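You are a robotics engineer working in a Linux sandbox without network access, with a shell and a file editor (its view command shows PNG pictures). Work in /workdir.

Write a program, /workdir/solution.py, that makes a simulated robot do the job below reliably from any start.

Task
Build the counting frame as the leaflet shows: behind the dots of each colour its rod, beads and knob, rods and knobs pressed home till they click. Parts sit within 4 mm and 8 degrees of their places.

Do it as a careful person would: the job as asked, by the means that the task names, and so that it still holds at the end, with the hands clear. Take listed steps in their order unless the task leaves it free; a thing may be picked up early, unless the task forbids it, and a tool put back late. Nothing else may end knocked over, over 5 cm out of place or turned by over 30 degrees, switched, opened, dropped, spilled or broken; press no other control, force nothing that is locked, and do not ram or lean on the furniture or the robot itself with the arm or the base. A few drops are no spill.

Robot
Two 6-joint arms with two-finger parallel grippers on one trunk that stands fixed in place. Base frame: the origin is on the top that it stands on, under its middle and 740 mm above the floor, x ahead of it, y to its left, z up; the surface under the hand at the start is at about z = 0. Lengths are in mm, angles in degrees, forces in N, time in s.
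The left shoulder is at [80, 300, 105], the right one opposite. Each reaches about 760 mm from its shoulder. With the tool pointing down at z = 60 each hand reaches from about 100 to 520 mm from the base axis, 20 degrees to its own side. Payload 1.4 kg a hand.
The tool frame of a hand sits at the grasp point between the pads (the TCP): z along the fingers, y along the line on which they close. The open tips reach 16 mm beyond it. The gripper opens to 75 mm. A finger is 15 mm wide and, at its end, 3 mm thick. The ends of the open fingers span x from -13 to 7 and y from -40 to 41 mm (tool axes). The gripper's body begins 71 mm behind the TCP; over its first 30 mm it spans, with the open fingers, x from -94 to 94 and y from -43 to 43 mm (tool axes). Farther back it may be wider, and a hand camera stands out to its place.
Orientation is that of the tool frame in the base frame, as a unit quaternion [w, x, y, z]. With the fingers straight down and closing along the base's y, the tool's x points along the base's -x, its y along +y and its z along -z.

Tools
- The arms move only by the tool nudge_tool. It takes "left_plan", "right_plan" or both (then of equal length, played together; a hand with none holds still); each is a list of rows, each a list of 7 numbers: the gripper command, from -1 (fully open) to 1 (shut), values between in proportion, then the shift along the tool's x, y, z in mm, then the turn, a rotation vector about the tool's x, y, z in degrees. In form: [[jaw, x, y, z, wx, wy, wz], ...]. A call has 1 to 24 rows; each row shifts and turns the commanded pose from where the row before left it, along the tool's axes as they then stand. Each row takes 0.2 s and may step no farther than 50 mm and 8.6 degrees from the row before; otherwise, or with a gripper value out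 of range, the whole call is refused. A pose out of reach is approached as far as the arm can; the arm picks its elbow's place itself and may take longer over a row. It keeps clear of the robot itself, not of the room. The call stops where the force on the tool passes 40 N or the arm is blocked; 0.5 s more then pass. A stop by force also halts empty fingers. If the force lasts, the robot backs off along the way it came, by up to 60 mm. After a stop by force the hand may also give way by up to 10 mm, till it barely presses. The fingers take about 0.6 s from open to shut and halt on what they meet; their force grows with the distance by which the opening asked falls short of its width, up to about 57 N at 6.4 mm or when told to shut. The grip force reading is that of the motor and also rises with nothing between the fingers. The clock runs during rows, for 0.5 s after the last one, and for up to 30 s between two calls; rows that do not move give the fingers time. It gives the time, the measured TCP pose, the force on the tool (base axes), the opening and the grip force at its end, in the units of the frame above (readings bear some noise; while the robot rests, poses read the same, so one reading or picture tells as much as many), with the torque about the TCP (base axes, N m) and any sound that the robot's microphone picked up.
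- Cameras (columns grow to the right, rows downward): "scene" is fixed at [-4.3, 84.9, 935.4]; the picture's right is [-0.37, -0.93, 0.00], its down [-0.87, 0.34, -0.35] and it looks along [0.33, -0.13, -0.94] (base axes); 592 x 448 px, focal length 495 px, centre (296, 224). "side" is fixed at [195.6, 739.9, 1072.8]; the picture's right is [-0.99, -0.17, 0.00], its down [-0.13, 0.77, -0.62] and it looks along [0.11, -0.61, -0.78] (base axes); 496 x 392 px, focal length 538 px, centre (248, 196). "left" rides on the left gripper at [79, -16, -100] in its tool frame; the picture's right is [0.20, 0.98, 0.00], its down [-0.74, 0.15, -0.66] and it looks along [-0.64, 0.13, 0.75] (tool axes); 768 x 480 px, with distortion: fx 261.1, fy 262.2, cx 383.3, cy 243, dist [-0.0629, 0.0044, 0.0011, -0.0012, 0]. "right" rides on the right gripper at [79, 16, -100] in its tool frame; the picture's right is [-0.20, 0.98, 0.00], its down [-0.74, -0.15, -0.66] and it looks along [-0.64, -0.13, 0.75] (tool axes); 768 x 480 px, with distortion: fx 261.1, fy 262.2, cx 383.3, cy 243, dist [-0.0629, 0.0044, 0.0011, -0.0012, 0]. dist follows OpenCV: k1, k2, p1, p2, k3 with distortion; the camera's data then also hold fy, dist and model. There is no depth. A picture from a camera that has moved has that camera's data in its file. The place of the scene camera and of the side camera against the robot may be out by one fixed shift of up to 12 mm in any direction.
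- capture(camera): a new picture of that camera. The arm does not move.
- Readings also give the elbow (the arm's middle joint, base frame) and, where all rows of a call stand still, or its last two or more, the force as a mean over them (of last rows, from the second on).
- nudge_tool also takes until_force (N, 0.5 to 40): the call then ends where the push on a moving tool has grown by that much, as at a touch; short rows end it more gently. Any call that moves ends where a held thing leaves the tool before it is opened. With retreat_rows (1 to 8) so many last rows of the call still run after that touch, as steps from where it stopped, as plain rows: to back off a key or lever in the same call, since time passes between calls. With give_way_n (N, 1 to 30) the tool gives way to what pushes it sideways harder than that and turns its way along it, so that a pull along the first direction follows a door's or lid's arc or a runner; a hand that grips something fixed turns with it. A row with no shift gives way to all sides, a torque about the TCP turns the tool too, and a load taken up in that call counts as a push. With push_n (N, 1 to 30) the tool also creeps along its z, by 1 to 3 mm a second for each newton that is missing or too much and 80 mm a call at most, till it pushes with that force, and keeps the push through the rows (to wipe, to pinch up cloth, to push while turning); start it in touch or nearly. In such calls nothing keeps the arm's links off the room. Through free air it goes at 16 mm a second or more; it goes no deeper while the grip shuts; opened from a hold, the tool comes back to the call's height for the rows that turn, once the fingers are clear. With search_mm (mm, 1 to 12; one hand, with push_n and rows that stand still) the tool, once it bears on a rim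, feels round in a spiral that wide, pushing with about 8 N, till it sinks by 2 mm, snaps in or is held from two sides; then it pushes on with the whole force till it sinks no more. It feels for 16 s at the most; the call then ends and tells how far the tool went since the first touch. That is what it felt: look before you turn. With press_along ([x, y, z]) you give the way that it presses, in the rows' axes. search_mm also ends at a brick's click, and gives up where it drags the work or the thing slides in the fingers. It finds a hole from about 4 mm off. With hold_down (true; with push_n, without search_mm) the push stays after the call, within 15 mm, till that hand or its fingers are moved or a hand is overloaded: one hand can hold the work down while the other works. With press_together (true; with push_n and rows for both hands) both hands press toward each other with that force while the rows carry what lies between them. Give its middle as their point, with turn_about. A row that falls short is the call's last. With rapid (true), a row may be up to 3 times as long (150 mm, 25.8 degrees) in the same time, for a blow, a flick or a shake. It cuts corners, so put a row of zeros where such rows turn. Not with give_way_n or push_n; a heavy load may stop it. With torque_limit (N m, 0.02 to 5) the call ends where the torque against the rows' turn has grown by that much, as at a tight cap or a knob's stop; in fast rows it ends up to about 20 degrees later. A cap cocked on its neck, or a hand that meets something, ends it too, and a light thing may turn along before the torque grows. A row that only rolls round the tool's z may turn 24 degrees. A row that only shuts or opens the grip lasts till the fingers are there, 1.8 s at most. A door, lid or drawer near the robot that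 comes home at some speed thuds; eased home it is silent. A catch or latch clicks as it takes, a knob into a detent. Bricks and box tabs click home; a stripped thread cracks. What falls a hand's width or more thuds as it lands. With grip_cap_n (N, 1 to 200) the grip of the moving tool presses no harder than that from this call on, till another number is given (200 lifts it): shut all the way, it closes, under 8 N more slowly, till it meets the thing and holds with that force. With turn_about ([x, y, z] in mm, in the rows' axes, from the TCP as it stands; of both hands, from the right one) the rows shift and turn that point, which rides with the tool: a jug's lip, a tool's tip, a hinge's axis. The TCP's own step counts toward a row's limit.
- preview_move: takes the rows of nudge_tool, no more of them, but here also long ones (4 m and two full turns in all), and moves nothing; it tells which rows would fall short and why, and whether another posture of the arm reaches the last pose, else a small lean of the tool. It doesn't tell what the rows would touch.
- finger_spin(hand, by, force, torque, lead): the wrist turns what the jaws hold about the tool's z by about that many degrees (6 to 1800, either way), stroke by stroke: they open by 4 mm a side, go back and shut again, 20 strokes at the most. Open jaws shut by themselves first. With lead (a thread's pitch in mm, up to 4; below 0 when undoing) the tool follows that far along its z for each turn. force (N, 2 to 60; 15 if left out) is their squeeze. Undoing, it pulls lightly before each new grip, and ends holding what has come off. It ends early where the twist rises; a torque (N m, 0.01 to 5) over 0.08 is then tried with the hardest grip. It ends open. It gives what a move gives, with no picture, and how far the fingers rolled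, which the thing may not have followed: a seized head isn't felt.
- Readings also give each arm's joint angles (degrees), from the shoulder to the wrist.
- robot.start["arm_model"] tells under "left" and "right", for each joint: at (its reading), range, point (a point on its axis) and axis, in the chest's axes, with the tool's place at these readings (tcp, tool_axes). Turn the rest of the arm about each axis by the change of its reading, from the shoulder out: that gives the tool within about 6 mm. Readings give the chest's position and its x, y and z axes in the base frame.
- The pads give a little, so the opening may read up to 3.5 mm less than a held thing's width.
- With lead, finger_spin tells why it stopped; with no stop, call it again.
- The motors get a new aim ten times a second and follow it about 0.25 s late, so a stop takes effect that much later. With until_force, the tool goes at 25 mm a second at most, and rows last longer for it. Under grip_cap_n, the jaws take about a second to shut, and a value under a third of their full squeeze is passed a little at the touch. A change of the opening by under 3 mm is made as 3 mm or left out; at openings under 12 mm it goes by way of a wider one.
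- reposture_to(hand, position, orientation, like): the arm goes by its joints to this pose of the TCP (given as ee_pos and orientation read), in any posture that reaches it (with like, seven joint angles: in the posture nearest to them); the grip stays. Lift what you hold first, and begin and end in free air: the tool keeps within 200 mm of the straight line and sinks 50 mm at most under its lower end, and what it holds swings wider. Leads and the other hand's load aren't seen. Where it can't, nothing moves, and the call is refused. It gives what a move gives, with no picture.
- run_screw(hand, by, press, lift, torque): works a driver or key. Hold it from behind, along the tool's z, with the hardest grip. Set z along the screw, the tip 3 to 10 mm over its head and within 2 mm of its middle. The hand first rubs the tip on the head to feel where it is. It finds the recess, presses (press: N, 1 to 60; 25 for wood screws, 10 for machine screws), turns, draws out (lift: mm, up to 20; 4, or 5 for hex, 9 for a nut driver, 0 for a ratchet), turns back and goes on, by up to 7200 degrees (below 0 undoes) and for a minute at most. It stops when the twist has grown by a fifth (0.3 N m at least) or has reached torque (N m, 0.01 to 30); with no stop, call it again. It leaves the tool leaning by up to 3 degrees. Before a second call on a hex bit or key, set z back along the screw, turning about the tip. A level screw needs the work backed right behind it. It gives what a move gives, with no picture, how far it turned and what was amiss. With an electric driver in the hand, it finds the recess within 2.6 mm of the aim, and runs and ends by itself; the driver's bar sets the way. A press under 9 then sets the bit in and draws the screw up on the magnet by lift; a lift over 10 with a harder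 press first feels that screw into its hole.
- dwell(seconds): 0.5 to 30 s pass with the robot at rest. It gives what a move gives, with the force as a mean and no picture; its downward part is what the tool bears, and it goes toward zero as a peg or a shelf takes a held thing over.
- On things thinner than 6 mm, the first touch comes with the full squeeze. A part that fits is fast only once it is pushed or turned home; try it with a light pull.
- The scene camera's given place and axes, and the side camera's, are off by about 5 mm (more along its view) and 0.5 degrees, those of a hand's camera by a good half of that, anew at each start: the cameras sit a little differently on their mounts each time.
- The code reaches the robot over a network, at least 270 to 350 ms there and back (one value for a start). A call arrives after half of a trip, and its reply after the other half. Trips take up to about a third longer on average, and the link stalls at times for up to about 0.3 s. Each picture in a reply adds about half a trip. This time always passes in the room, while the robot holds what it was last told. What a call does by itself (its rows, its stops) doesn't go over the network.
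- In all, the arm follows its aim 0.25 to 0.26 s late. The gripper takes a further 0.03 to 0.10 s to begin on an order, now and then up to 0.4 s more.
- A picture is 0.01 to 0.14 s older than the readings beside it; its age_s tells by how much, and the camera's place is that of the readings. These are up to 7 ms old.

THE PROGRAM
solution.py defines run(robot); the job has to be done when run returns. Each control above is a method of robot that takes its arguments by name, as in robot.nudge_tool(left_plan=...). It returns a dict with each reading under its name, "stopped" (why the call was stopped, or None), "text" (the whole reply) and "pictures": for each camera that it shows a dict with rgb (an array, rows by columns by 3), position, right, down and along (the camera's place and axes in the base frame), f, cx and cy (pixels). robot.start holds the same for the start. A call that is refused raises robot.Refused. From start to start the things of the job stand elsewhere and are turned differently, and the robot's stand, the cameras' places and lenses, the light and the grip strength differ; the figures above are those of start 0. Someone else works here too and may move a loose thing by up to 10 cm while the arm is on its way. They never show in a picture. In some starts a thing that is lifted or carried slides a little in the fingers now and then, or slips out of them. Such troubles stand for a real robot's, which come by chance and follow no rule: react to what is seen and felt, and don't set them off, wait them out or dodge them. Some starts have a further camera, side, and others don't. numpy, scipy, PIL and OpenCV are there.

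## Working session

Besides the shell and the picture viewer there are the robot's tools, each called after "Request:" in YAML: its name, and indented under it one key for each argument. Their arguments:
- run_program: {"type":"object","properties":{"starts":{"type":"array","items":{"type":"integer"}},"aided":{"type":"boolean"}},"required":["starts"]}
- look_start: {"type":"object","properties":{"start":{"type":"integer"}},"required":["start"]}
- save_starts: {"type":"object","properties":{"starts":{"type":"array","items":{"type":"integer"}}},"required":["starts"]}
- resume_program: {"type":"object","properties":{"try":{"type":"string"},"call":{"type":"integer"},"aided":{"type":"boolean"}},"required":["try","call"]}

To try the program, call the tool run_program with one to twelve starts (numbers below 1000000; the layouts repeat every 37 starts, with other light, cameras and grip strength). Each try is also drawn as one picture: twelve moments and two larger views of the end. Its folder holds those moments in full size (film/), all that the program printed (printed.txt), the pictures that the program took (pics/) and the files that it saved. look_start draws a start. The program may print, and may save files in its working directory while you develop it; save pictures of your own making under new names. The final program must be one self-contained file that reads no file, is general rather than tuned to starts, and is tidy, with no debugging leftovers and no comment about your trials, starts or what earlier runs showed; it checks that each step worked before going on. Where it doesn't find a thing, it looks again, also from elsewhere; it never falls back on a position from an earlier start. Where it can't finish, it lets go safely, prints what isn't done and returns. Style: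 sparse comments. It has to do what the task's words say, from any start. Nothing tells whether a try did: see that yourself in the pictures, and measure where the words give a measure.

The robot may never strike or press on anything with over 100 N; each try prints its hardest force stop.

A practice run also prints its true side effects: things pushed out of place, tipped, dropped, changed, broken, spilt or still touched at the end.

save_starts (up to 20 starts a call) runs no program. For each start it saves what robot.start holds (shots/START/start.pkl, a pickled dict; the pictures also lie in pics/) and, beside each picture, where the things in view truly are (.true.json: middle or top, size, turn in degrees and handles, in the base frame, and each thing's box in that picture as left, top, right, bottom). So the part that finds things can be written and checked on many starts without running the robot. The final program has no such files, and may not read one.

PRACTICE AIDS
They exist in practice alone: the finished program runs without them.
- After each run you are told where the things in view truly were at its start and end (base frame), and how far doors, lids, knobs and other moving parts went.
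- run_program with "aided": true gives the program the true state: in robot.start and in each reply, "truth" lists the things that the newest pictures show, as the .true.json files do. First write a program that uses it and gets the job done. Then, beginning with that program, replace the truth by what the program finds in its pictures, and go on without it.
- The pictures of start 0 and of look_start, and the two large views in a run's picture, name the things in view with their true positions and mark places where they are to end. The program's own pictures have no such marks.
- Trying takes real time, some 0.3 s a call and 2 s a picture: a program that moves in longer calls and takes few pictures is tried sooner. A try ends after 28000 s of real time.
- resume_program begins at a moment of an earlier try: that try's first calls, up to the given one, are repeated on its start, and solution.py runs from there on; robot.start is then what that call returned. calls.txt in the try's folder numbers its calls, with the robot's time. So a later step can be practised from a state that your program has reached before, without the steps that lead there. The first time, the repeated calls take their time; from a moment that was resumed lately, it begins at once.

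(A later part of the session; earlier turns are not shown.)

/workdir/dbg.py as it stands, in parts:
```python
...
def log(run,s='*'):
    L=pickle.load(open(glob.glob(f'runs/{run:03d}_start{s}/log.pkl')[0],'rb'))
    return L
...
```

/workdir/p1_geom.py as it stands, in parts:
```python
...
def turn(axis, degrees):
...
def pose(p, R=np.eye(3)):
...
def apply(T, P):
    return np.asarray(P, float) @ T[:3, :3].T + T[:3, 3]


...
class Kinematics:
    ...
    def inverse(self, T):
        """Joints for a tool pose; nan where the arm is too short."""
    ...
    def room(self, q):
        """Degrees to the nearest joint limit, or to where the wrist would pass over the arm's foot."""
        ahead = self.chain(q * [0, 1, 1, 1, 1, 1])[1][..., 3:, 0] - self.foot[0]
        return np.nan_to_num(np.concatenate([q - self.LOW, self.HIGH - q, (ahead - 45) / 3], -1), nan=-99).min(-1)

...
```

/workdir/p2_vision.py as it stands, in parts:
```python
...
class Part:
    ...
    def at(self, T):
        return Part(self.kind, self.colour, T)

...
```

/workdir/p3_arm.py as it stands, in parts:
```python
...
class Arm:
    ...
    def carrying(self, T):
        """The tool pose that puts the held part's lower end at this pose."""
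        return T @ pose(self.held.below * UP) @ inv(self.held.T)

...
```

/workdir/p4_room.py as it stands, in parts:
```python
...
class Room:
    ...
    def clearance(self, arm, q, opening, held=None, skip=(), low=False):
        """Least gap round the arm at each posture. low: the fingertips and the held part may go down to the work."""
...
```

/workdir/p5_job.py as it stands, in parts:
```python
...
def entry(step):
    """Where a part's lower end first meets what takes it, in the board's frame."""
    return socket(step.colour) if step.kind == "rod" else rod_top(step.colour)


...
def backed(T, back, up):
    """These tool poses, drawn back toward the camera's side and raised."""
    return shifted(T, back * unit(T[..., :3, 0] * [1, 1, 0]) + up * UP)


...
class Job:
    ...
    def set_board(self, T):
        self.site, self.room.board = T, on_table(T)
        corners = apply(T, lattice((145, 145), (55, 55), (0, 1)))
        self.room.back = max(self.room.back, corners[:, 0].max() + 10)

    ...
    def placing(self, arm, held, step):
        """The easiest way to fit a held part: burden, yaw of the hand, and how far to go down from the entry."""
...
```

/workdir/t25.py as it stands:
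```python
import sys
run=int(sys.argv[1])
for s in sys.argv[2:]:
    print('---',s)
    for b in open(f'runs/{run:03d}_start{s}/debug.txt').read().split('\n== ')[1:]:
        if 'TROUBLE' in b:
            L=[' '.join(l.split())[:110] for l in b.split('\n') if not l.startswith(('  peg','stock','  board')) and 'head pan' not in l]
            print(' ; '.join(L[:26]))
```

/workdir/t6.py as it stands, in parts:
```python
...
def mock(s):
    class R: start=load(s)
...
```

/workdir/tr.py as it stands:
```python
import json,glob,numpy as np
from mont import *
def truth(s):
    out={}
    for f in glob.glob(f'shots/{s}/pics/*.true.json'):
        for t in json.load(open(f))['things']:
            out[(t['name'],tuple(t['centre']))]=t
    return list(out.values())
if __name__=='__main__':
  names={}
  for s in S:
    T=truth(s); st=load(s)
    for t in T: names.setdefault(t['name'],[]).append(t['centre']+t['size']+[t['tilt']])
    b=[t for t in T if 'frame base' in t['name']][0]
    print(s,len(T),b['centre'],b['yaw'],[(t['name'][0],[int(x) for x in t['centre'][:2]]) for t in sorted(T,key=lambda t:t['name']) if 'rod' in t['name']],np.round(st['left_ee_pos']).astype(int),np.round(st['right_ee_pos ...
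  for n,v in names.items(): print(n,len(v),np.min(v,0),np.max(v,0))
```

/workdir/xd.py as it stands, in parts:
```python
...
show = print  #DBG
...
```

```bash
cd /workdir && python3 t25.py 36 25 12 19 | cut -c1-900; python3 t25.py 36 10 | sed -n 4p | cut -c1-900;  python3 t25.py 36 9 | tail -1 | cut -c1-500
```

```text
--- 25
red rod right burden 0 tilt 20 690.2 [ 315.9 -341.6 9. ] ; TROUBLE the red rod is not where it was 699.2 45 ; Trying again: the red rod is not where it was
yellow bead left burden 7 tilt 20 906.3 [239.2 237.3 22. ] ; seen [-1.8 1.3 -2. ] 0.95 1.0 ; seen [ 0.2 -0.3 -0.7] 0.98 1.0 ; seen [ 0.3 -0.2 0.4] 0.92 1.0 ; miss [-0.5 -1.3 -0.7] ; shut [-1.5 -1.3 4.3] p [235.9 239.5 23. ] F [1.0, -2.0, 2.8] w 40.2 g 2.2 ; held [ 1.3 0.4 -0.8] 1.1643672008773386e-05 ; fit burden 4 yaw -60 [-50.7 17.7 73.8 68.7 -2.9 -8.8] ; hover [ 1. -1. 0.3] ; hover [-0.5 -1. 2. ] ; thread [ 5.7 1.3 -8.3] ; TROUBLE the yellow bead does not go on its rod 964.0 81 ; Trying again: the yellow bead does not go on its rod ; painted yellow bead 0.0 ; painted yellow bead 0.27 ; painted yellow bead 0.28 ; painted yellow bead 0.28
blue knob right burden 12 tilt 35 1903.8 [ 372.7 -361.1 19.6] ; seen [-8.1 0.5 0.5] 0.98 1.0 ; seen [-1.5 0.9 0.3] 0.83 1.0 ; seen [ 2.7 -0.6 -1.4] 0.5 1.0 ; miss [-0.7 0.8 2.8] ; TROUBLE the blue knob is not where it was 1924.5 223 ; Trying again: the blue knob is not where it was
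--- 12
blue bead right burden 14 tilt 25 1106.3 [256.3 55.9 22. ] ; seen [-0.6 -5.1 3. ] 0.95 1.0 ; seen [ 0.1 -0.2 0.2] 0.97 1.0 ; seen [-0.3 -0.2 0.1] 0.95 0.92 ; miss [ 0.2 -0.4 0.6] ; shut [-0.8 -0.4 5.6] p [253.6 46.9 28.6] F [0.2, -0.2, 2.5] w 38.9 g 2.1 ; held [-1.7 0.3 -0.6] 2.319130845553147e-05 ; TROUBLE no room to approach 1139.0 120 ; Trying again: no room to approach ; painted blue bead 0.0 ; painted blue bead 0.17 ; painted blue bead 0.22 ; painted blue bead 0.25
blue bead right burden 15 tilt 25 1387.0 [178.8 46.6 22. ] ; seen [-1. -1.1 4.2] 0.97 1.0 ; seen [-0.7 -0.9 0.3] 0.98 1.0 ; seen [-0.2 0.2 0.2] 1.0 0.95 ; miss [0.4 0.3 1.8] ; shut [-0.6 0.3 6.8] p [174.4 41.2 29.6] F [-0.5, -1.5, 0.3] w 39.9 g 2.3 ; held [-2.9 0.3 -1.5] 2.7916957692925012e-05 ; TROUBLE no room to approach 1410.0 158 ; Trying again: no room to approach ; painted blue bead 0.0 ; painted blue bead 0.64 ; painted blue bead 0.46 ; painted blue bead 0.45
--- 19
green bead right burden 5 tilt 20 935.0 [ 271.4 -356.9 22. ] ; TROUBLE the green bead is not where it was 952.4 84 ; Trying again: the green bead is not where it was ; painted green bead 0.0 ; painted green bead 0.08 ; painted green bead 0.28 ; painted green bead 0.23
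red bead right burden 18 tilt 35 837.5 [346.3 207.7 22. ] ; seen [-2.7 -0.3 3.3] 1.0 1.0 ; seen [-0.6 -1.3 0.7] 0.97 1.0 ; seen [-0.1 -0.1 -0.4] 1.0 0.88 ; miss [-3.5 -1. -2.2] ; seen [ 0. -0. 1.1] 0.96 0.93 ; miss [2.8 0.4 0.6] ; shut [1.8 0.4 5.6] p [343.3 204.5 32.8] F [2.3, 1.2, -0.2] w 41.0 g 1.4 ; held [-0.1 -0. 0.6] 4.127068791879605e-05 ; fit burden 1 yaw 20 [ 11.3 -26.8 126.8 44.5 5.5 6.9] ; hover [-3.3 0.1 -6.4] ; hover [ 1.9 -0.9 -0.6] ; thread [ -4. -15.2 -3.7] ; TROUBLE the red bead does not go on its rod 896.9 64 ; Trying again: the red bead does not go on its rod ; painted red bead 0.0 ; painted red bead 0.21 ; painted red bead 0.21 ; painted red bead 0.22
blue bead right burden 6 tilt 20 1381.5 [190.6 16.4 22. ] ; TROUBLE the blue bead is not where it was 1391.0 141 ; Trying again: the blue bead is not where it was ; painted blue bead 0.0 ; painted blue bead 0.44 ; painted blue bead 0.52 ; painted blue bead 0.39
```

```bash
cd /workdir && cat > t43.py <<'E'
from dbg import *
import t6
L=log(36,12)
J=t6.mock(12);R=J.room
for t,n in ((1139.0,10),(1410.0,12)):
    e=[e for e in L if e['tag'].startswith('held') and e['time']<=t][-1]
    site=[x['more']['site'] for x in L if 'site' in x['more'] and x['time']<=t][-1]
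    J.set_board(site);R.fitted=J.steps[:n];R.loose=[p for p in R.loose if p.kind=='knob'];st=J.steps[n];arm=J.arms[1];arm.held=st.at(e['held'])
    b,yaw,depth=J.placing(arm,arm.held,st);show(st.name,b,yaw,depth)
    if np.isinf(b): continue
    E=pose(apply(R.board,entry(st)),turn(2,yaw));goal=arm.carrying(E)
    col=[p for p in R.fitted if p.colour==st.colour]
    for back,up in [(55,30),(30,26),(0,24),(0,16),(0,10),(0,-20)]:
        q=arm.kin.inverse(backed(goal,back,up));show(back,up,q,arm.room(q).round(1),R.clearance(arm,q[None],39,arm.held,col,True),R.clearance(arm,q[None],53,arm.held,col,True))
E
python3 t43.py; cat runs/03[56]_*/debug.txt | awk '/^==/{t=0} /TROUBLE/{t=1} /painted/&&!t{print $NF}' | sort -n | head -12 | tr '\n' ' '; echo; cat runs/03[0-6]_*/debug.txt | awk '/^==/{t=0} /TROUBLE/{t=1} /painted/&&t{print $NF}' | sort -rn | head -24 | tr '\n' ' '
```

```text
blue bead 8.919035806895348 20.0 82.03363605130544
55 30 [ 66.87 -36.36 100.75  97.9  -17.99 -44.04] -9.9 [64.24] [64.24]
30 26 [ 56.33 -34.45 101.81  92.02 -14.52 -33.67] -4.0 [66.66] [66.66]
0 24 [ 48.17 -30.63 101.39  86.86 -11.52 -25.88] 1.1 [63.8] [63.8]
0 16 [ 48.17 -31.56 103.87  85.31 -11.52 -25.88] 2.7 [62.15] [62.15]
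0 10 [ 48.17 -32.22 105.7   84.15 -11.52 -25.88] 3.9 [61.09] [61.09]
0 -20 [ 48.17 -35.24 114.42  78.44 -11.52 -25.88] 9.6 [49.38] [49.38]
blue bead 9.133489136526872 20.0 81.30000000000001
55 30 [ 66.91 -36.53 100.8   98.08 -17.96 -44.1 ] -10.1 [63.61] [63.61]
30 26 [ 56.25 -34.63 101.88  92.16 -14.46 -33.61] -4.2 [66.23] [66.23]
0 24 [ 48.04 -30.82 101.48  86.99 -11.45 -25.77] 1.0 [63.26] [63.26]
0 16 [ 48.04 -31.75 103.96  85.44 -11.45 -25.77] 2.6 [61.58] [61.58]
0 10 [ 48.04 -32.42 105.78  84.28 -11.45 -25.77] 3.7 [60.49] [60.49]
0 -20 [ 48.04 -35.44 114.5   78.59 -11.45 -25.77] 9.4 [49.38] [49.38]
0.42 0.44 0.5 0.53 0.9 0.9 0.91 0.91 0.92 0.92 0.92 0.92 
0.64 0.54 0.53 0.53 0.52 0.52 0.51 0.51 0.51 0.47 0.47 0.46 0.46 0.46 0.45 0.45 0.45 0.45 0.45 0.44 0.44 0.44 0.44 0.44 
```

```bash
cd /workdir && ls && cat mk.sh && cat ed.py && wc -l p*.py xd.py && cat p5_job.py
```

```text
ana.py
bak
cal.pkl
cal1.py
cal2.py
dbg.py
e.py
e1.py
e2.py
ed.py
explib.py
fing.py
kin.py
kin0.py
mk.sh
mont.py
o0.txt
o1.txt
p1_geom.py
p2_vision.py
p3_arm.py
p4_room.py
p5_job.py
p6_work.py
pics
rect.py
runs
shots
solution.py
start0
t1.py
t10.py
t11.py
t12.py
t13.py
t14.py
t15.py
t16.py
t17.py
t18.py
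t19.py
t2.py
t20.py
t21.py
t22.py
t23.py
t24.py
t25.py
t26.py
t27.py
t28.py
t29.py
t3.py
t30.py
t31.py
t32.py
t33.py
t34.py
t35.py
t36.py
t37.py
t38.py
t39.py
t4.py
t40.py
t41.py
t42.py
t43.py
t44.py
t45.py
t46.py
t47.py
t48.py
t49.py
t5.py
t50.py
t51.py
t6.py
t7.py
t8.py
t9.py
tr.py
v
vis0.py
xb.py
xd.py
xg.py
xl.py
cd /workdir; cat p1_geom.py xd.py p2_vision.py p3_arm.py p4_room.py p5_job.py p6_work.py "$@" > solution.py; python3 -c "import solution"
def sub(f, a, b, n=1):
    s=open(f).read()
    assert s.count(a)>=1, (f,a)
    assert n==0 or s.count(a)==n, (f,a,s.count(a))
    open(f,'w').write(s.replace(a,b))
def between(f, a, b, new):
    s=open(f).read()
    i=s.index(a); j=s.index(b,i+1) if b else len(s)
    open(f,'w').write(s[:i]+new+s[j:])
  166 p1_geom.py
  515 p2_vision.py
  266 p3_arm.py
  143 p4_room.py
  279 p5_job.py
  411 p6_work.py
   21 xd.py
 1801 total


# ---------------------------------------------------------------- the job

OPENING = {"rod": 34.0, "bead": 57.0, "knob": 44.0}
RELEASE = {"rod": 30.0, "bead": 53.0, "knob": 40.0}
# Caps on the grip force, tried in turn till the pads have sunk in: the beads are soft, and dent.
SQUEEZES = {"rod": [200], "bead": [1.3, 2, 2.6], "knob": [200]}
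# Where the middle of a part is to lie in the hand, and how near the fingers must come to that (tool axes).
IN_HAND = {"bead": np.array([-1, 0, 5]), "knob": np.array([-1.5, 0, 7])}
LEEWAY = {"rod": [2.5, 0.9, 3], "bead": [3, 1.8, 2.5], "knob": [2, 1.1, 2]}
TILTS, YAWS = np.arange(-15.0, 50, 5), np.arange(-180.0, 180, 10)
BEST_TILT = {"rod": (18, 12), "bead": (15, 6), "knob": (10, 12)}
LEAN = {"rod": 7.0, "bead": 0.0, "knob": -9.0}
OVER_RIM = 13.0
# Where else the way in is sought, one try after another (along and across the camera's view).
SWEEP = np.array([[0, 0, 0], [0, 0, 0], [4, 0, 0], [-4, 0, 0], [0, 1.6, 0], [0, -1.6, 0], [8, 0, 0], [-8, 0, 0]])
TRIES = 5


def leaflet_steps():
    """Each part at its seat in the board's frame, in the leaflet's order."""
    rods = [Part("rod", c, pose(socket(c) - HOLE_DEPTH * UP)) for c in COLOURS[::-1]]
    beads = [Part("bead", c, pose(socket(c) + (i + 0.5) * BEAD_HEIGHT * UP)) for c in COLOURS for i in range(beads_for(c))]
    knobs = [Part("knob", c, pose(rod_top(c) + (KNOB_RADIUS - PEG_LENGTH) * UP)) for c in COLOURS]
    return rods + beads + knobs


def rod_top(colour):
    return socket(colour) + (rod_length(colour) - HOLE_DEPTH) * UP


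def entry(step):
    """Where a part's lower end first meets what takes it, in the board's frame."""
    return socket(step.colour) if step.kind == "rod" else rod_top(step.colour)


def grip_height(part):
    return max(rod_length(part.colour) - 50, 47) if part.kind == "rod" else 0


def full_depth(step, held):
    """How far a part is taken down from its entry. A bead is let go where the rod's top comes near the palm."""
    depth = entry(step)[2] - step.tip[2]
    if step.kind != "bead":
        return depth
    return min(depth - 2, (54 + held.place[2]) / abs(held.T[2, 2]) + step.below)


def backed(T, back, up):
    """These tool poses, drawn back toward the camera's side and raised."""
    return shifted(T, back * unit(T[..., :3, 0] * [1, 1, 0]) + up * UP)


def grasp_of(part, R, rise=0.0):
    return pose(apply(part.T, grip_height(part) * UP) + rise * UP - R @ IN_HAND.get(part.kind, 0 * UP), R)


# via: a spot where the part is set down to be taken anew. rise: how much higher than usual it is gripped.
Grasp = collections.namedtuple("Grasp", "burden arm part R rise via")


class Job:
    def __init__(self, robot):
        robot = Spy(robot)  #DBG
        self.robot = robot
        self.arms = [Arm(robot, side) for side in ("left", "right")]
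        self.room, self.steps = Room(self.arms), leaflet_steps()
        self.cameras = [name for name in robot.start["pictures"] if name not in ("left", "right")]
        self.camera_shift = {name: np.zeros(3) for name in self.cameras}
        self.site, self.sightings, self.failed = None, [], []

    # ------------------------------------------------------------ finding things

    def overview(self, camera):
        view = View(self.robot.capture(camera=camera)["pictures"][camera])
        view.T = shifted(view.T, self.camera_shift[camera])
        LOG(view, camera)  #DBG
        globe = unit(lattice((1, 1), (1, 1), (1, 1)))
        return view.hide([ball[:3] + ball[3] * globe for arm in self.arms for ball in arm.balls(arm.joints)], 0)

    def park(self, arm, swing=0):
        goal = Arm.PARK + [swing, 0, 0, 0, 0, 0]
        if abs(arm.joints - goal).max() > 8:
            self.room.travel(arm, goal)

    def use(self, arm):
        for other in self.arms:
            if other is not arm:
                self.park(other)

    def fold_arms(self):
        for arm in self.arms:
            here = arm.tool
            outward = here[:3, 3] - arm.kin.foot
            arm.glide(pose(here[:3, 3] * [1, 1, 0] - 50 * unit(outward * [1, 1, 0]) + 260 * UP,
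                           attitude(heading(outward), 30)), 20)
            arm.follow([np.r_[arm.joints[0], Arm.PARK[1:]]])
            arm.follow([Arm.PARK])

    def set_board(self, T):
        self.site, self.room.board = T, on_table(T)
        corners = apply(T, lattice((145, 145), (55, 55), (0, 1)))
        self.room.back = max(self.room.back, corners[:, 0].max() + 10)

    def board_outline(self, eye):
        return board_outline(eye, self.room.fitted)

    def board_views(self):
        """Pictures that may show the board: with the arms parked, swung aside, and looking at its last place."""
        for swing in (0, 35, 60):
            for arm in self.arms:
                self.park(arm, swing)
            yield from map(self.overview, self.cameras)
            yield from (arm.look() for arm in self.arms if swing)
        for arm in self.arms if self.site is not None else []:
            yield from self.looks(arm, [self.site[:3, 3]], (330, 480), 0.75, 2)

    def looks(self, arm, points, reach, steep, count, level=False):
        """Pictures of these points by a hand's camera, from so many sides."""
        self.use(arm)
        for q in self.room.varied(self.room.lookouts(arm, points, reach, steep, level), count):
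            self.room.travel(arm, q)
            yield arm.look()

    def find_board(self):
        """Returns the view that showed it."""
        headings = np.arange(0, 360, 2.0) if self.site is None else heading(self.site[:3, 0]) + np.arange(-50, 50, 2.0)
        for view in self.board_views():
            fit = spot_board(view, self.room.fitted, headings)
            if fit:
                print('  board', fit.found, fit.seen, self.site is not None and twist(inv(self.room.board) @ fit.T))  #DBG
                if self.site is None or norm(twist(inv(self.site) @ fit.T) * [1, 1, 0, 0, 0, 2.5]) > 8:
                    self.set_board(on_table(fit.T))
                return view
        raise Trouble("the board is not to be seen")

    def calibrate(self, low):
        """Look at the board from several postures to learn how far the arms' readings are off."""
        board = self.room.board
        ends = apply(board, [socket("red"), socket("blue")]) if not low else apply(board, [[-50, 0, 36], [50, 0, 36]])
        self.sightings.append([])
        for arm in self.arms[::-1 if low else 1]:
            views = []
            for view in self.looks(arm, ends, (130, 330) if low else (200, 450), 0.62, 5, low):
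                views.append(view)
                fit = view.search(self.board_outline, board, [15] * 3 + [5] * 3, view.swung(board, 9, 0.9, 3), 4)
                if fit.share > 0.75:
                    self.sightings[-1].append((arm, arm.read + arm.play, fit))
            print(arm.side, len(views), len(self.sightings[-1]), end=' ')  #DBG
            if views and not low:
                arm.find_fingers(views)
        if len(self.sightings[-1]) < 3:
            self.sightings.pop()
            raise Trouble("the hands' cameras do not find the board")
        board = fit_errors(self.arms, self.sightings)
        print('board', twist(inv(self.room.board) @ board)[[0, 1, 5]], 'res', np.array([norm(twist(inv(a.kin.forward(q + a.bend(q)) @ a.lens() @ f.X) @ board)[:3]) for g in self.sightings for a, q, f in g]))  #DBG
        self.set_board(board)

    def overviews(self):
        """Pictures by the fixed cameras, whose places are put right by the board on the first time."""
        views = []
        for arm in self.arms:
            self.park(arm)
        for camera in self.cameras:
            view = self.overview(camera)
            if not self.room.trays and not self.camera_shift[camera].any():
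                fit = spot_board(view, self.room.fitted)
                if fit and norm(self.room.board[:3, 3] - fit.T[:3, 3]) < 30:
                    self.camera_shift[camera] = self.room.board[:3, 3] - fit.T[:3, 3]
                    view.T = shifted(view.T, self.camera_shift[camera])
                    if camera == self.cameras[0]:
                        self.room.right = spot_wall(view, self.room.board)
            views.append(view)
        return views

    def survey(self):
        """Find every loose part, by the fixed cameras and by both hands' cameras."""
        room, sightings = self.room, []
        for _ in range(3):
            views = self.overviews()
            for arm, side in zip(self.arms, (1, -1)):
                middle = np.array([330, max(room.board[1, 3] + side * 260, room.right + 130), 30])
                views += self.looks(arm, middle + [[-110, 0, 0], [130, 0, 40]], (250, 420), 0.7, 3)
            for view in views[len(self.cameras):]: LOG(view, 'survey')  #DBG
            sightings += [sighting for view in views for sighting in spot_parts(view.without(room.built()))]
            self.take_stock(sightings)
            if len(room.trays) < 2:
                self.find_trays(views)
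            if len(room.loose) + len(room.fitted) == len(self.steps):
                break

    def find_trays(self, views):
        room = self.room
        groups = [[p.place for p in room.loose if (p.place[1] - room.board[1, 3]) * side > 0] for side in (1, -1)]
        fits = [spot_tray(views, np.mean(group, 0)) for group in groups if group]
        room.trays = max(room.trays, [on_table(fit.T) for fit in fits if fit], key=len)
        print('trays', [fit and (fit.found, round(fit.share, 2), fit.T[:2, 3]) for fit in fits])  #DBG

    def take_stock(self, sightings):
        """Keep the best supported sightings, as many of each sort as the leaflet still needs."""
        room, votes = self.room, {}
        for rating, part in sorted(sightings, key=lambda sighting: -sighting[0]):
            same = next((p for p in votes if p.name == part.name and norm(p.place - part.place) < 20), part)
            votes[same] = votes.get(same, 0) + rating ** 2
        room.loose = []
        for step in self.steps[len(room.fitted):]:
            left = max([room.board[1, 3]] + [part.place[1] for part in room.loose])
            fits = [p for p in votes if p.name == step.name and p.place[1] < room.left
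                    and all(norm(p.place - o.place) > 24 for o in room.loose)]
            if fits:
                stray = (lambda p: p.place[1] > left + 50) if step.kind == "knob" else (lambda p: False)
                room.loose.append(max(fits, key=lambda p: votes[p] * (0.2 if stray(p) else 1)))
        if not room.fitted:
            places = np.array([part.place for part in room.loose] + [room.board[:3, 3]])
            room.floor, room.back = 24.0, max(room.back, places[:, 0].max() + 35)
            room.right = min(room.right, places[:, 1].min() - 45)
            if len(room.loose) == len(self.steps):
                room.left = places[:, 1].max() + 85
        racked = [[*part.place[:2], 7, 28] for part in room.loose if part.kind == "rod"]
        room.rack = np.vstack([room.rack] + racked)
        print('stock', len(room.loose), [(p.name, round(float(votes[p]), 1)) for p in room.loose if votes[p] < 1], 'rest', [(p.name, round(float(v), 1)) for p, v in votes.items() if p not in room.loose and v > .3], np.array([room.left, room.right, room.back]))  #DBG

    # ------------------------------------------------------------ choosing grasps

    def pick_burdens(self, arm, part, rise=0.0):
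        """For each tilt and yaw of the hand. Yaws at which a grasp has failed at this place count as awkward."""
        grasps = grasp_of(part, attitude(YAWS, TILTS[:, None]), rise).reshape(-1, 4, 4)
        away = backed(grasps, 45, 25) if part.kind == "rod" else backed(grasps, 10, 50)
        runs = np.stack([away, shifted(grasps, 30 * UP), grasps], 1)
        burdens = self.room.burden(arm, runs, OPENING[part.kind], skip=[part]).reshape(len(TILTS), -1)
        for grasp in self.failed:
            if norm(grasp.part.place - part.place) < 20 and grasp.rise == rise:
                burdens += 30 * (abs(turn(2, YAWS)[:, :, 1] @ grasp.R[:, 1]) > 0.88)
        return burdens

    def placing(self, arm, held, step):
        """The easiest way to fit a held part: burden, yaw of the hand, and how far to go down from the entry."""
        entries = pose(apply(self.room.board, entry(step)), turn(2, YAWS))
        hold = pose(held.below * UP) @ inv(held.T)
        column = [part for part in self.room.fitted if part.colour == step.colour]
        full, lean, ways = full_depth(step, held), LEAN[step.kind], []
        for depth in [full] + [full - less for less in (12, 24, 36) if step.kind == "bead" and full - less > 22]:
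            stages = [pose(14 * UP, turn(1, lean)), pose(0 * UP, turn(1, lean)) if lean else pose(-depth / 2 * UP), pose(-depth * UP)]
            runs = entries[:, None] @ np.array(stages) @ hold
            burdens = self.room.burden(arm, runs, RELEASE[step.kind], held, column, 25 * bool(lean)) + (full - depth) / 4
            ways.append((burdens.min(), YAWS[burdens.argmin()], depth))
            if burdens.min() < 8:
                break
        return min(ways, key=lambda way: way[0])

    def choose(self, step):
        """The easiest grasp for a step."""
        def best(arm, part, onward, via=None, rise=0.0):
            total = self.pick_burdens(arm, part, rise) + onward[:, None]
            i, j = np.unravel_index(total.argmin(), total.shape)
            return Grasp(total[i, j], arm, part, attitude(YAWS[j], TILTS[i]), rise, via)

        holds = [step.at(inv(grasp_of(step.at(np.eye(4)), attitude(0, tilt)))) for tilt in TILTS]
        usual, scope = BEST_TILT[step.kind]
        placing = {}
        for arm in self.arms:
            burdens = np.array([self.placing(arm, held, step)[0] if tilt > 0 else np.inf for held, tilt in zip(holds, TILTS)])
            if step.kind == "rod":
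                # A rod may lean in the rack, and then sits in the hand at the next tilt.
                burdens = np.minimum(maximum_filter1d(burdens, 3), burdens + 25)
            placing[arm] = burdens + ((TILTS - usual) / scope) ** 2
        parts = [part for part in self.room.loose if part.name == step.name]
        options = [best(arm, part, placing[arm]) for arm in self.arms for part in parts]
        if options and step.kind != "rod" and min(option.burden for option in options) > 30:
            onward = {spot: min(best(arm, spot, placing[arm]).burden for arm in self.arms) + 12 for spot in self.room.spots(step)}
            for arm in self.arms:
                costs = {spot: cost + self.pick_burdens(arm, spot).min(1) for spot, cost in onward.items() if cost < 60}
                for spot in sorted(costs, key=lambda spot: costs[spot].min())[:2]:
                    options += [best(arm, part, costs[spot] + rise, spot, rise) for part in parts for rise in (0.0, OVER_RIM)]
        grasp = min(options, key=lambda option: option.burden, default=None)
        if grasp is None or np.isinf(grasp.burden):
            raise Trouble("no %s is %s" % (step.name, "within reach" if parts else "to be seen"))
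        return grasp
```

```bash
cd /workdir && cat p6_work.py
```

```text
    # ------------------------------------------------------------ looking closely

    def sight_part(self, arm, part, reach):
        """Bring a loose part's place up to date by the hand's camera."""
        view = arm.look()
        fit = sight_racked(view, part) if part.kind == "rod" else sight_loose(view, part, reach)
        LOG(view, 'part %s %.2f %.2f' % (part.name, fit.share, fit.shown), (part, fit))  #DBG
        if fit.share < 0.5 or fit.shown < 0.3:
            raise Trouble("the %s is not where it was" % part.name)
        print('  seen', fit.T[:3, 3] - part.place, round(fit.share, 2), round(fit.shown, 2), fit.T[:2, 2] * 57 if part.kind == 'rod' else '')  #DBG
        part.T = fit.T if part.kind == "rod" else pose(fit.T[:3, 3])

    def sight_held(self, arm, view):
        """Bring the held part's place in the hand up to date; it may have slid or swung since it was taken."""
        held, tool = arm.held, arm.tool
        if not arm.gripping:
            raise Trouble("the %s has left the hand" % held.name)
        if held.kind == "rod":
            foot = -inv(arm.taken)[2, 3] * UP
            outline = functools.partial(rod_outline, held.colour, foot=foot, high=-foot[2] - 18)
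            T, G = tool @ arm.taken @ pose(-foot), lattice((16, 1), (16, 0.7))
            guesses = T @ pose(G[:, :1] * UP) @ pose([0, 0, 0], turn(1, G[:, 1]))
            view = view.whole()
            tip, peg = (view.match(lambda eye: outline(eye)[end], guesses, 3) for end in (slice(2, 4), slice(4, None)))
            start = guesses[np.argmax(6 * tip + peg - 0.3 * norm(G, axis=1))]
            fit = view.fit(outline, T, [0.4, 0.6, 2.5, 0.7, 6, 0.01], start, (3, 2, 2), 1)
        else:
            foot, outline = np.zeros(3), functools.partial(held_outline, held, arm.width)
            start = view.best_of(outline, tool @ held.T @ pose(lattice((8, 1), (0, 1), (8, 1))))
            fit = view.fit(outline, tool @ arm.taken, [3, 0.7, 3, 0.01, 0.01, 0.01], start, (4, 3, 2), 0.15)
        if fit.share > 0.3:
            held.T = inv(tool) @ fit.T @ pose(foot)
        LOG(view, 'held %s %.2f %.2f' % (held.name, fit.share, fit.shown), (held, fit), taken=arm.taken)  #DBG

    def sight_board(self, view, reach):
        view = view.without(self.room.built())
        fit = view.search(self.board_outline, self.site, [4, 4, 3, 0.6, 0.6, 1.5], view.swung(self.site, reach, 0.6), 3)
        if fit.found > 30 and fit.share > 0.55:
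            self.set_board(fit.T)
            return True
        print('  board lost', fit.found, fit.seen)  #DBG
        return False

    def sight_entry(self, arm, step, E, reach=2, touching=False):
        """The entry E anew, seen in the same picture as the held part. Its x is the way that the camera looks."""
        view = arm.look()
        if touching:
            LOG(view, 'touch ' + step.name)  #DBG
        else:
            self.sight_held(arm, view)
        view = view.without([arm.load])
        seen = self.sight_board(view, reach)
        top = self.site @ pose(entry(step))
        LOGS[-1]['more'].update(site=self.site, top0=top, E=E)  #DBG
        if step.kind != "rod":
            def outline(eye):
                shaft = tube_outline(step.colour, eye, np.zeros(3), ROD_RADIUS, -40, -PEG_LENGTH, [])
                return peg_outline(step.colour, eye) + (shaft if step.kind == "bead" else [])

            start = view.best_of(outline, around(top, 6, 1), 2.5)
            peg = view.fit(outline, top, [1.5, 1.5, 1, 0.3, 0.3, 0.01], start, (3, 2, 2), 0.5)
            print('  peg', peg.T[:3, 3] - top[:3, 3], peg.found, peg.seen)  #DBG
            if peg.found >= 10 and peg.share > 0.55:
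                top, seen = peg.T, True
        LOGS[-1]['more'].update(top=top)  #DBG
        if not seen and not touching:
            raise Trouble("the board is not where it was")
        return pose(top[:3, 3], align(E[:3, 2], self.site[:3, 2]) @ E[:3, :3])

    def is_seated(self, view, step):
        self.sight_board(view, 3)
        eye, part = view.T[:3, 3], step.at(self.site @ step.T)
        before = [p for p in self.room.built() if p.colour != step.colour and norm((p.place - eye)[:2]) < norm((part.place - eye)[:2])]
        LOG(view, 'seat %s %.2f' % (step.name, view.without(before).painted(part)), (part, part))  #DBG
        print('  painted', step.name, round(float(view.without(before).painted(part)), 2))  #DBG
        return view.without(before).painted(part) > 0.7

    def unseated(self, arm, steps):
        """Those of these parts that do not show on their seats, from here or from other sides."""
        middle = apply(self.room.board, np.mean([step.place for step in steps], 0))
        for tries in range(4):
            if tries:
                postures = self.room.lookouts(arm, [middle], (150, 330), 0.3, True)
                if not len(postures):
                    break
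                self.room.travel(arm, postures[0])
            view = arm.look()
            steps = [step for step in steps if not self.is_seated(view, step)]
            if not steps:
                break
        return steps

    # ------------------------------------------------------------ handling

    def approach(self, arm, goal, standoffs, skip):
        """Travel to the first easy one of these standoffs (back, up) from a pose."""
        runs = np.array([[backed(goal, back * s, up * (0.6 + 0.4 * s)) for s in (0.3, 0.65, 1)] for back, up in standoffs])
        burdens = self.room.burden(arm, runs, arm.opening if arm.held is None else arm.width, arm.held, skip)
        if np.isinf(burdens).all():
            raise Trouble("no room to approach")
        self.room.travel(arm, arm.kin.inverse(runs[np.argmin(burdens + 3 * np.arange(len(runs))), -1]))

    def reach_for(self, grasp):
        """Bring the open fingers round a loose part, by sight."""
        arm, part = grasp.arm, grasp.part

        def goal():
            return grasp_of(part, grasp.R, grasp.rise)

        arm.opening = OPENING[part.kind]
        self.approach(arm, goal(), [(65, 30), (45, 25)] if part.kind == "rod" else [(25, 70), (10, 50)], [part])
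        self.sight_part(arm, part, 16)
        arm.glide(backed(goal(), 28, 8) if part.kind == "rod" else backed(goal(), 4, 28), 10)
        self.sight_part(arm, part, 4)
        if self.room.clearance(arm, arm.kin.inverse(goal()[None]), arm.opening, None, [part], True)[0] < -3:
            raise Trouble("no room for the fingers at the %s" % part.name)
        arm.glide(goal(), free=False)
        for last in (False, False, False, False, True):
            if part.kind != "rod":
                self.sight_part(arm, part, 2)
            miss = apply(inv(arm.tool), goal()[:3, 3])
            print('  miss', miss)  #DBG
            if norm(miss / LEEWAY[part.kind]) < (2 if last else 1):
                return
            if last or norm(miss) > 12:
                arm.glide(shifted(arm.tool, 25 * UP))
                raise Trouble("something keeps the fingers from the %s" % part.name)
            arm.inch(np.zeros(3), [goal()[:3, 3]], True)

    def pick(self, grasp):
        arm, part = grasp.arm, grasp.part
        self.use(arm)
        self.failed.append(grasp)
        self.reach_for(grasp)
        before = inv(arm.tool) @ part.T
        axis = unit(before[:3, 2] * [1, 0, 1])
        origin = apply(before, grip_height(part) * UP) * [1, 0, 1] - grip_height(part) * axis
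        for cap in SQUEEZES[part.kind]:
            arm.grip(0, 8, grip_cap_n=cap)
            if arm.width < 2 * part.radius - 3.6:
                break
        say(arm, 'shut %s' % before[:3, 3])  #DBG
        arm.held = part.at(pose(origin, np.c_[np.cross([0, 1, 0], axis), [0, 1, 0], axis]))
        arm.taken, arm.source = arm.held.T, arm.load
        if not arm.gripping:
            self.let_go(arm)
            raise Trouble("the fingers missed the %s" % part.name)
        self.room.loose.remove(part)
        arm.glide(shifted(arm.tool, 32 * part.T[:3, 2]), 5)
        self.sight_held(arm, arm.look())
        self.failed.pop()
        print('  held', arm.held.place - origin, angle(axis, arm.held.T[:3, 2]))  #DBG

    def let_go(self, arm):
        kind, arm.held = arm.held.kind, None
        arm.grip(RELEASE[kind])

    def set_down(self, arm, spots):
        """Stand the held part on the easiest of these spots."""
        poses = np.array([pose(spot.place, turn(2, YAWS)) for spot in spots]).reshape(-1, 4, 4) @ inv(arm.held.T)
        burdens = self.room.burden(arm, np.stack([backed(poses, 10, 50), poses], 1), RELEASE[arm.held.kind], arm.held)
        if np.isinf(burdens).all():
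            raise Trouble("no free spot for the %s" % arm.held.name)
        goal = poses[burdens.argmin()]
        self.approach(arm, goal, [(10, 50)], [])
        arm.glide(shifted(goal, -UP), 4, False)
        self.let_go(arm)
        self.room.loose.append(spots[burdens.argmin() // len(YAWS)])
        arm.glide(backed(goal, 10, 50))

    def put_back(self, arm):
        """Stand the held rod in its hole in the rack again, feeling round for it."""
        mouth = arm.source.T @ pose((RACK_TOP - RACK_FLOOR) * UP)
        self.approach(arm, arm.carrying(mouth), [(0, 24), (0, 16)], [])
        self.sight_held(arm, arm.look())
        arm.glide(arm.carrying(mouth @ pose(6 * UP)))
        for offset in sorted(lattice((3.6, 1.8), (1.8, 1.8), (0, 1)), key=norm):
            arm.inch(arm.held.tip, [arm.load.tip + 3 * UP, *apply(mouth, offset + np.outer([5, -7], UP))])
            print('  back', apply(inv(mouth), arm.load.tip))  #DBG
            if apply(inv(mouth), arm.load.tip)[2] < -5:
                arm.inch(arm.held.tip, [arm.load.tip - 16 * mouth[:3, 2]])
                self.let_go(arm)
                self.room.loose.append(arm.source)
                return arm.glide(backed(arm.tool, 45, 25))
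        arm.glide(shifted(arm.tool, 15 * UP))
        self.set_down(arm, self.room.spots(arm.held))

    def hover(self, arm, step, E, offset):
        """Bring the held part to this offset from its entry E, which is sighted anew and returned."""
        for rise in (6, 0, 0, 0):
            arm.glide(arm.carrying(E @ pose(offset + rise * UP, turn(1, LEAN[step.kind]))))
            E = self.sight_entry(arm, step, E)
            miss = apply(inv(E), arm.load.tip) - offset - rise * UP
            print('  hover', miss)  #DBG
            if not rise and norm(miss * [1, 1, 0.5]) < 2.2:
                break
        if norm(miss) > 6:
            raise Trouble("the %s cannot be held still over its place" % step.name)
        return E

    def thread(self, arm, step, E, depth):
        E = self.hover(arm, step, E, 6 * UP)
        for heights in ((4, -9), (-12,)):
            arm.inch(arm.held.tip, apply(E, np.outer(heights, UP)))
            miss = apply(inv(self.sight_entry(arm, step, E, 3)), arm.load.tip)
            print('  thread', miss)  #DBG
            if miss[2] < -5 or norm(miss[:2]) > 5.5:
                break
        if miss[2] > -5 or norm(miss[:2]) > 5.5:
            raise Trouble("the %s does not go on its rod" % step.name)
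        with contextlib.suppress(Trouble):
            arm.glide(arm.carrying(E @ pose(-depth * UP)), 3, False)
        say(arm, '  down %s' % (apply(inv(E), arm.load.tip) + depth * UP))  #DBG
        LOG(arm.look(), 'down')  #DBG

    def caught(self, arm, E, level):
        """Whether the held part has sunk into its opening. A rod that has may have swung in the fingers."""
        held, miss = arm.held, apply(inv(E), arm.load.tip)
        if held.kind == "knob":
            return arm.clicked or miss[2] < level - 6 and norm(miss[:2]) < 7
        swung = pose([0, 0, 0], turn(1, np.degrees((miss[0] - np.clip(miss[0], -3.5, 3.5)) / norm(held.tip)))) @ held.T
        if arm.clicked or (inv(E) @ arm.tool @ swung)[2, 3] < level - 5 and abs(miss[1]) < 5:
            held.T = swung
            return True
        return False

    def slide_in(self, arm, step, E):
        """Touch down leaning, short of the opening, slide on till the edge drops in, and straighten up.

        Returns the entry as the part has found it."""
        def missed(reach):
            entry_now = self.sight_entry(arm, step, E, reach, True)
            return entry_now, apply(inv(entry_now), arm.load.tip)

        bias, give = np.zeros(3), arm.give()
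        for sweep in SWEEP * (1 if step.kind == "rod" else 0.5):
            start = bias + sweep + [-3.5, 0, 0]
            E = self.hover(arm, step, E, start + 6 * UP)
            arm.inch(arm.held.tip, apply(E, [start + 3 * UP, start - 2.5 * UP]))
            if apply(inv(E), arm.load.tip)[2] > 0.5:
                print('  high', apply(inv(E), arm.load.tip)[2], give)  #DBG
                arm.inch(arm.held.tip, apply(E, [start - (1 + 1.5 * give) * UP]))
            E, miss = missed(2)
            # One picture tells least along the line of sight; the height of a touch makes up for that.
            sight = E[:3, :3].T @ (arm.load.tip - apply(arm.tool, arm.lens()[:3, 3]))
            if miss[2] > bias[2]:
                bias = sight * miss[2] / sight[2]
            miss -= bias + sweep
            print('  touch', miss, 'level', bias[2], 'F', arm.reply[arm.side + '_force'])  #DBG
            if miss[0] < 3 and abs(miss[1]) < 3.2:
                stops = np.array([[0, 0, -0.5], [0, 0, -0.7], [0, 0, -1.2]]) * give
                stops[1:, :2] = [[max(miss[0], -1), 0], [7, 0]] - miss[:2]
                arm.inch(arm.held.tip, arm.load.tip + stops @ E[:3, :3].T)
                print('  slid', missed(2)[1] - bias, 'F', arm.reply[arm.side + '_force'])  #DBG
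                arm.glide(arm.carrying(pose(arm.load.tip + E[:3, 0] - (4 + 1.5 * give) * UP, E[:3, :3])), 2, False)
                E, miss = missed(3)
                print('  END', step.kind, miss, 'F', arm.reply[arm.side + '_force'], end=' ')  #DBG
                if self.caught(arm, E, np.clip(bias[2], 0, 2.5)):
                    print('IN')  #DBG
                    return pose(arm.load.tip, E[:3, :3]) @ pose((max(bias[2], 0) - miss[2]) * UP)
                print('--')  #DBG
                bias = sight * miss[2] / sight[2]
                miss -= bias
            bias *= min(1, 6 / max(norm(bias), 1))
            arm.glide(shifted(arm.tool, (7 - miss[2]) * UP), 3)
        raise Trouble("the %s does not find its way in" % step.name)

    def press(self, arm, seat):
        """Raise the push step by step, swaying a little against jamming, till the part clicks."""
        def aims(swings):
            return arm.as_read(arm.kin.inverse(arm.carrying(seat @ pose([0, 0, 0], rotation(swings)))))

        arm.glide(arm.carrying(seat), 2, False)
        push = arm.lead_for(arm.joints, -seat[:3, 2], arm.held.tip)
        for force, sway in ((8, 0), (14, 0), (20, 0), (20, 1.2), (26, 1), (26, 2), (33, 1), (33, 2)):
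            if not arm.clicked:
                s = np.linspace(0, 1, 24 if sway else 8)[:, None]
                path = aims(sway * np.sin(np.pi * s) * np.c_[np.cos(15 * s), np.sin(15 * s), 0 * s]) + force * push
                with contextlib.suppress(Trouble):
                    arm.send(path + (arm.aim - path[0]) * (1 - ramp(s, -0.1, 0.6)))
                say(arm, '  press %d %.1f' % (force, sway))  #DBG
        arm.send(np.linspace(arm.aim, aims(np.zeros(3)), 8))

    def press_home(self, arm, step, E, depth):
        for extra in (0, 4, 8):
            with contextlib.suppress(Trouble):
                self.press(arm, E @ pose(-(depth + extra) * UP))
            if arm.clicked:
                print('  home', apply(inv(E), arm.load.tip) + depth * UP)  #DBG
                return
            miss = apply(inv(self.sight_entry(arm, step, E, 3, True)), arm.load.tip)
            if not arm.gripping or miss[2] > -4 or norm(miss[:2]) > 9:
                raise Trouble("the %s is not in its place" % step.name)
        raise Trouble("the %s does not click" % step.name)

    def fit(self, arm, step):
        burden, yaw, depth = self.placing(arm, arm.held, step)
        if np.isinf(burden):
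            raise Trouble("no room to fit the %s" % step.name)
        column = [part for part in self.room.fitted if part.colour == step.colour]
        E = pose(apply(self.room.board, entry(step)), turn(2, yaw))
        self.approach(arm, arm.carrying(E @ pose([0, 0, 0], turn(1, LEAN[step.kind]))),
                      [(55, 30), (30, 26), (0, 24), (0, 16)], column)
        E, arm.clicked = self.sight_entry(arm, step, E, 5), False
        print('  fit burden %.0f yaw %.0f' % (burden, yaw), arm.joints)  #DBG
        try:
            if step.kind == "bead":
                self.thread(arm, step, E, depth)
            else:
                self.press_home(arm, step, self.slide_in(arm, step, E), depth)
        except Trouble:
            if arm.gripping and not arm.clicked:
                arm.glide(shifted(arm.tool, max(E[2, 3] + 14 - arm.load.tip[2], 1) * UP), 3)
            if not arm.clicked and (arm.gripping or step.kind != "bead"):
                raise
        self.let_go(arm)
        if step.kind == "bead":
            arm.glide(shifted(arm.tool, np.clip(E[2, 3] + 25 - arm.tool[2, 3], 1, 30) * UP), 8)
        self.room.fitted.append(step)
        if step.kind == "bead" and self.unseated(arm, [step]):
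            self.room.fitted.pop()
            raise Trouble("the %s is not on its rod" % step.name)

    # ------------------------------------------------------------ the whole job

    def do(self, step):
        for _ in range(3):
            if step in self.room.fitted:
                return
            for arm in self.arms:
                if arm.held:
                    return self.fit(arm, step)
            grasp = self.choose(step)
            print('==', step.name, grasp.arm.side, 'burden %.0f tilt %.0f' % (grasp.burden, angle(grasp.R[:, 2], -UP)), 'via %s %s' % (grasp.via.place, grasp.rise) if grasp.via else '', CALLS[-1][0], grasp.part.place)  #DBG
            self.pick(grasp)
            if grasp.via:
                self.set_down(grasp.arm, [grasp.via])
        raise Trouble("the %s cannot be brought to the board" % step.name)

    def empty_hands(self, step=None):
        """Put down what the hands hold, but for a rod that can still be fitted in this step."""
        for arm in self.arms:
            if not arm.held:
                if arm.opening == 0:
                    arm.grip(min(arm.width + 12, 75))
            elif not arm.gripping:
                self.let_go(arm)
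            elif arm.held.kind != "rod":
                self.set_down(arm, self.room.spots(arm.held))
            elif not step or np.isinf(self.placing(arm, arm.held, step)[0]):
                self.put_back(arm)

    def recover(self, step):
        """Put down what may sit badly in the hand, and find everything anew."""
        self.empty_hands(step)
        self.find_board()
        if not any(arm.held for arm in self.arms):
            arm = self.arms[int(self.room.board[1, 3] < 0)]
            if step.kind == "bead" and step not in self.room.fitted and not self.unseated(arm, [step]):
                self.room.fitted.append(step)
            self.survey()

    def insist(self, action, remedy):
        """Do something; after a trouble, apply the remedy and try again."""
        for tries in range(TRIES):
            try:
                if tries:
                    remedy()
                return action()
            except Trouble as trouble:
                print("TROUBLE", trouble, CALLS[-1][0], len(LOGS))  #DBG
                if tries == TRIES - 1:
                    raise
                print("Trying again:", trouble)

    def find_site(self):
        self.room.right = spot_wall(self.find_board(), self.room.board)
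        self.calibrate(False)

    def build(self):
        self.insist(self.fold_arms, lambda: None)
        self.insist(self.find_site, lambda: None)
        self.insist(self.survey, self.find_board)
        self.insist(lambda: self.calibrate(True), self.find_board)
        for step in self.steps:
            self.insist(lambda: self.do(step), lambda: self.recover(step))

    def finish(self):
        """Leave the hands empty and clear, and tell what isn't done."""
        for _ in range(2):
            with contextlib.suppress(Trouble):
                self.empty_hands()
        for arm in self.arms:
            with contextlib.suppress(Trouble):
                self.park(arm)
        missing = [step.name for step in self.steps if step not in self.room.fitted]
        print("Not done: " + ", ".join(missing) if missing else "The counting frame is built.")


def run(robot):
    job = Job(robot)
    try:
        job.build()
    except Trouble as trouble:
        print("Giving up:", trouble)
    except Exception:  #DBG
        import traceback; show(traceback.format_exc()[-900:])  #DBG
    pickle.dump(LOGS, open('log.pkl', 'wb'))  #DBG
    pickle.dump(CALLS, open('calls.pkl', 'wb'))  #DBG
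    job.finish()
```

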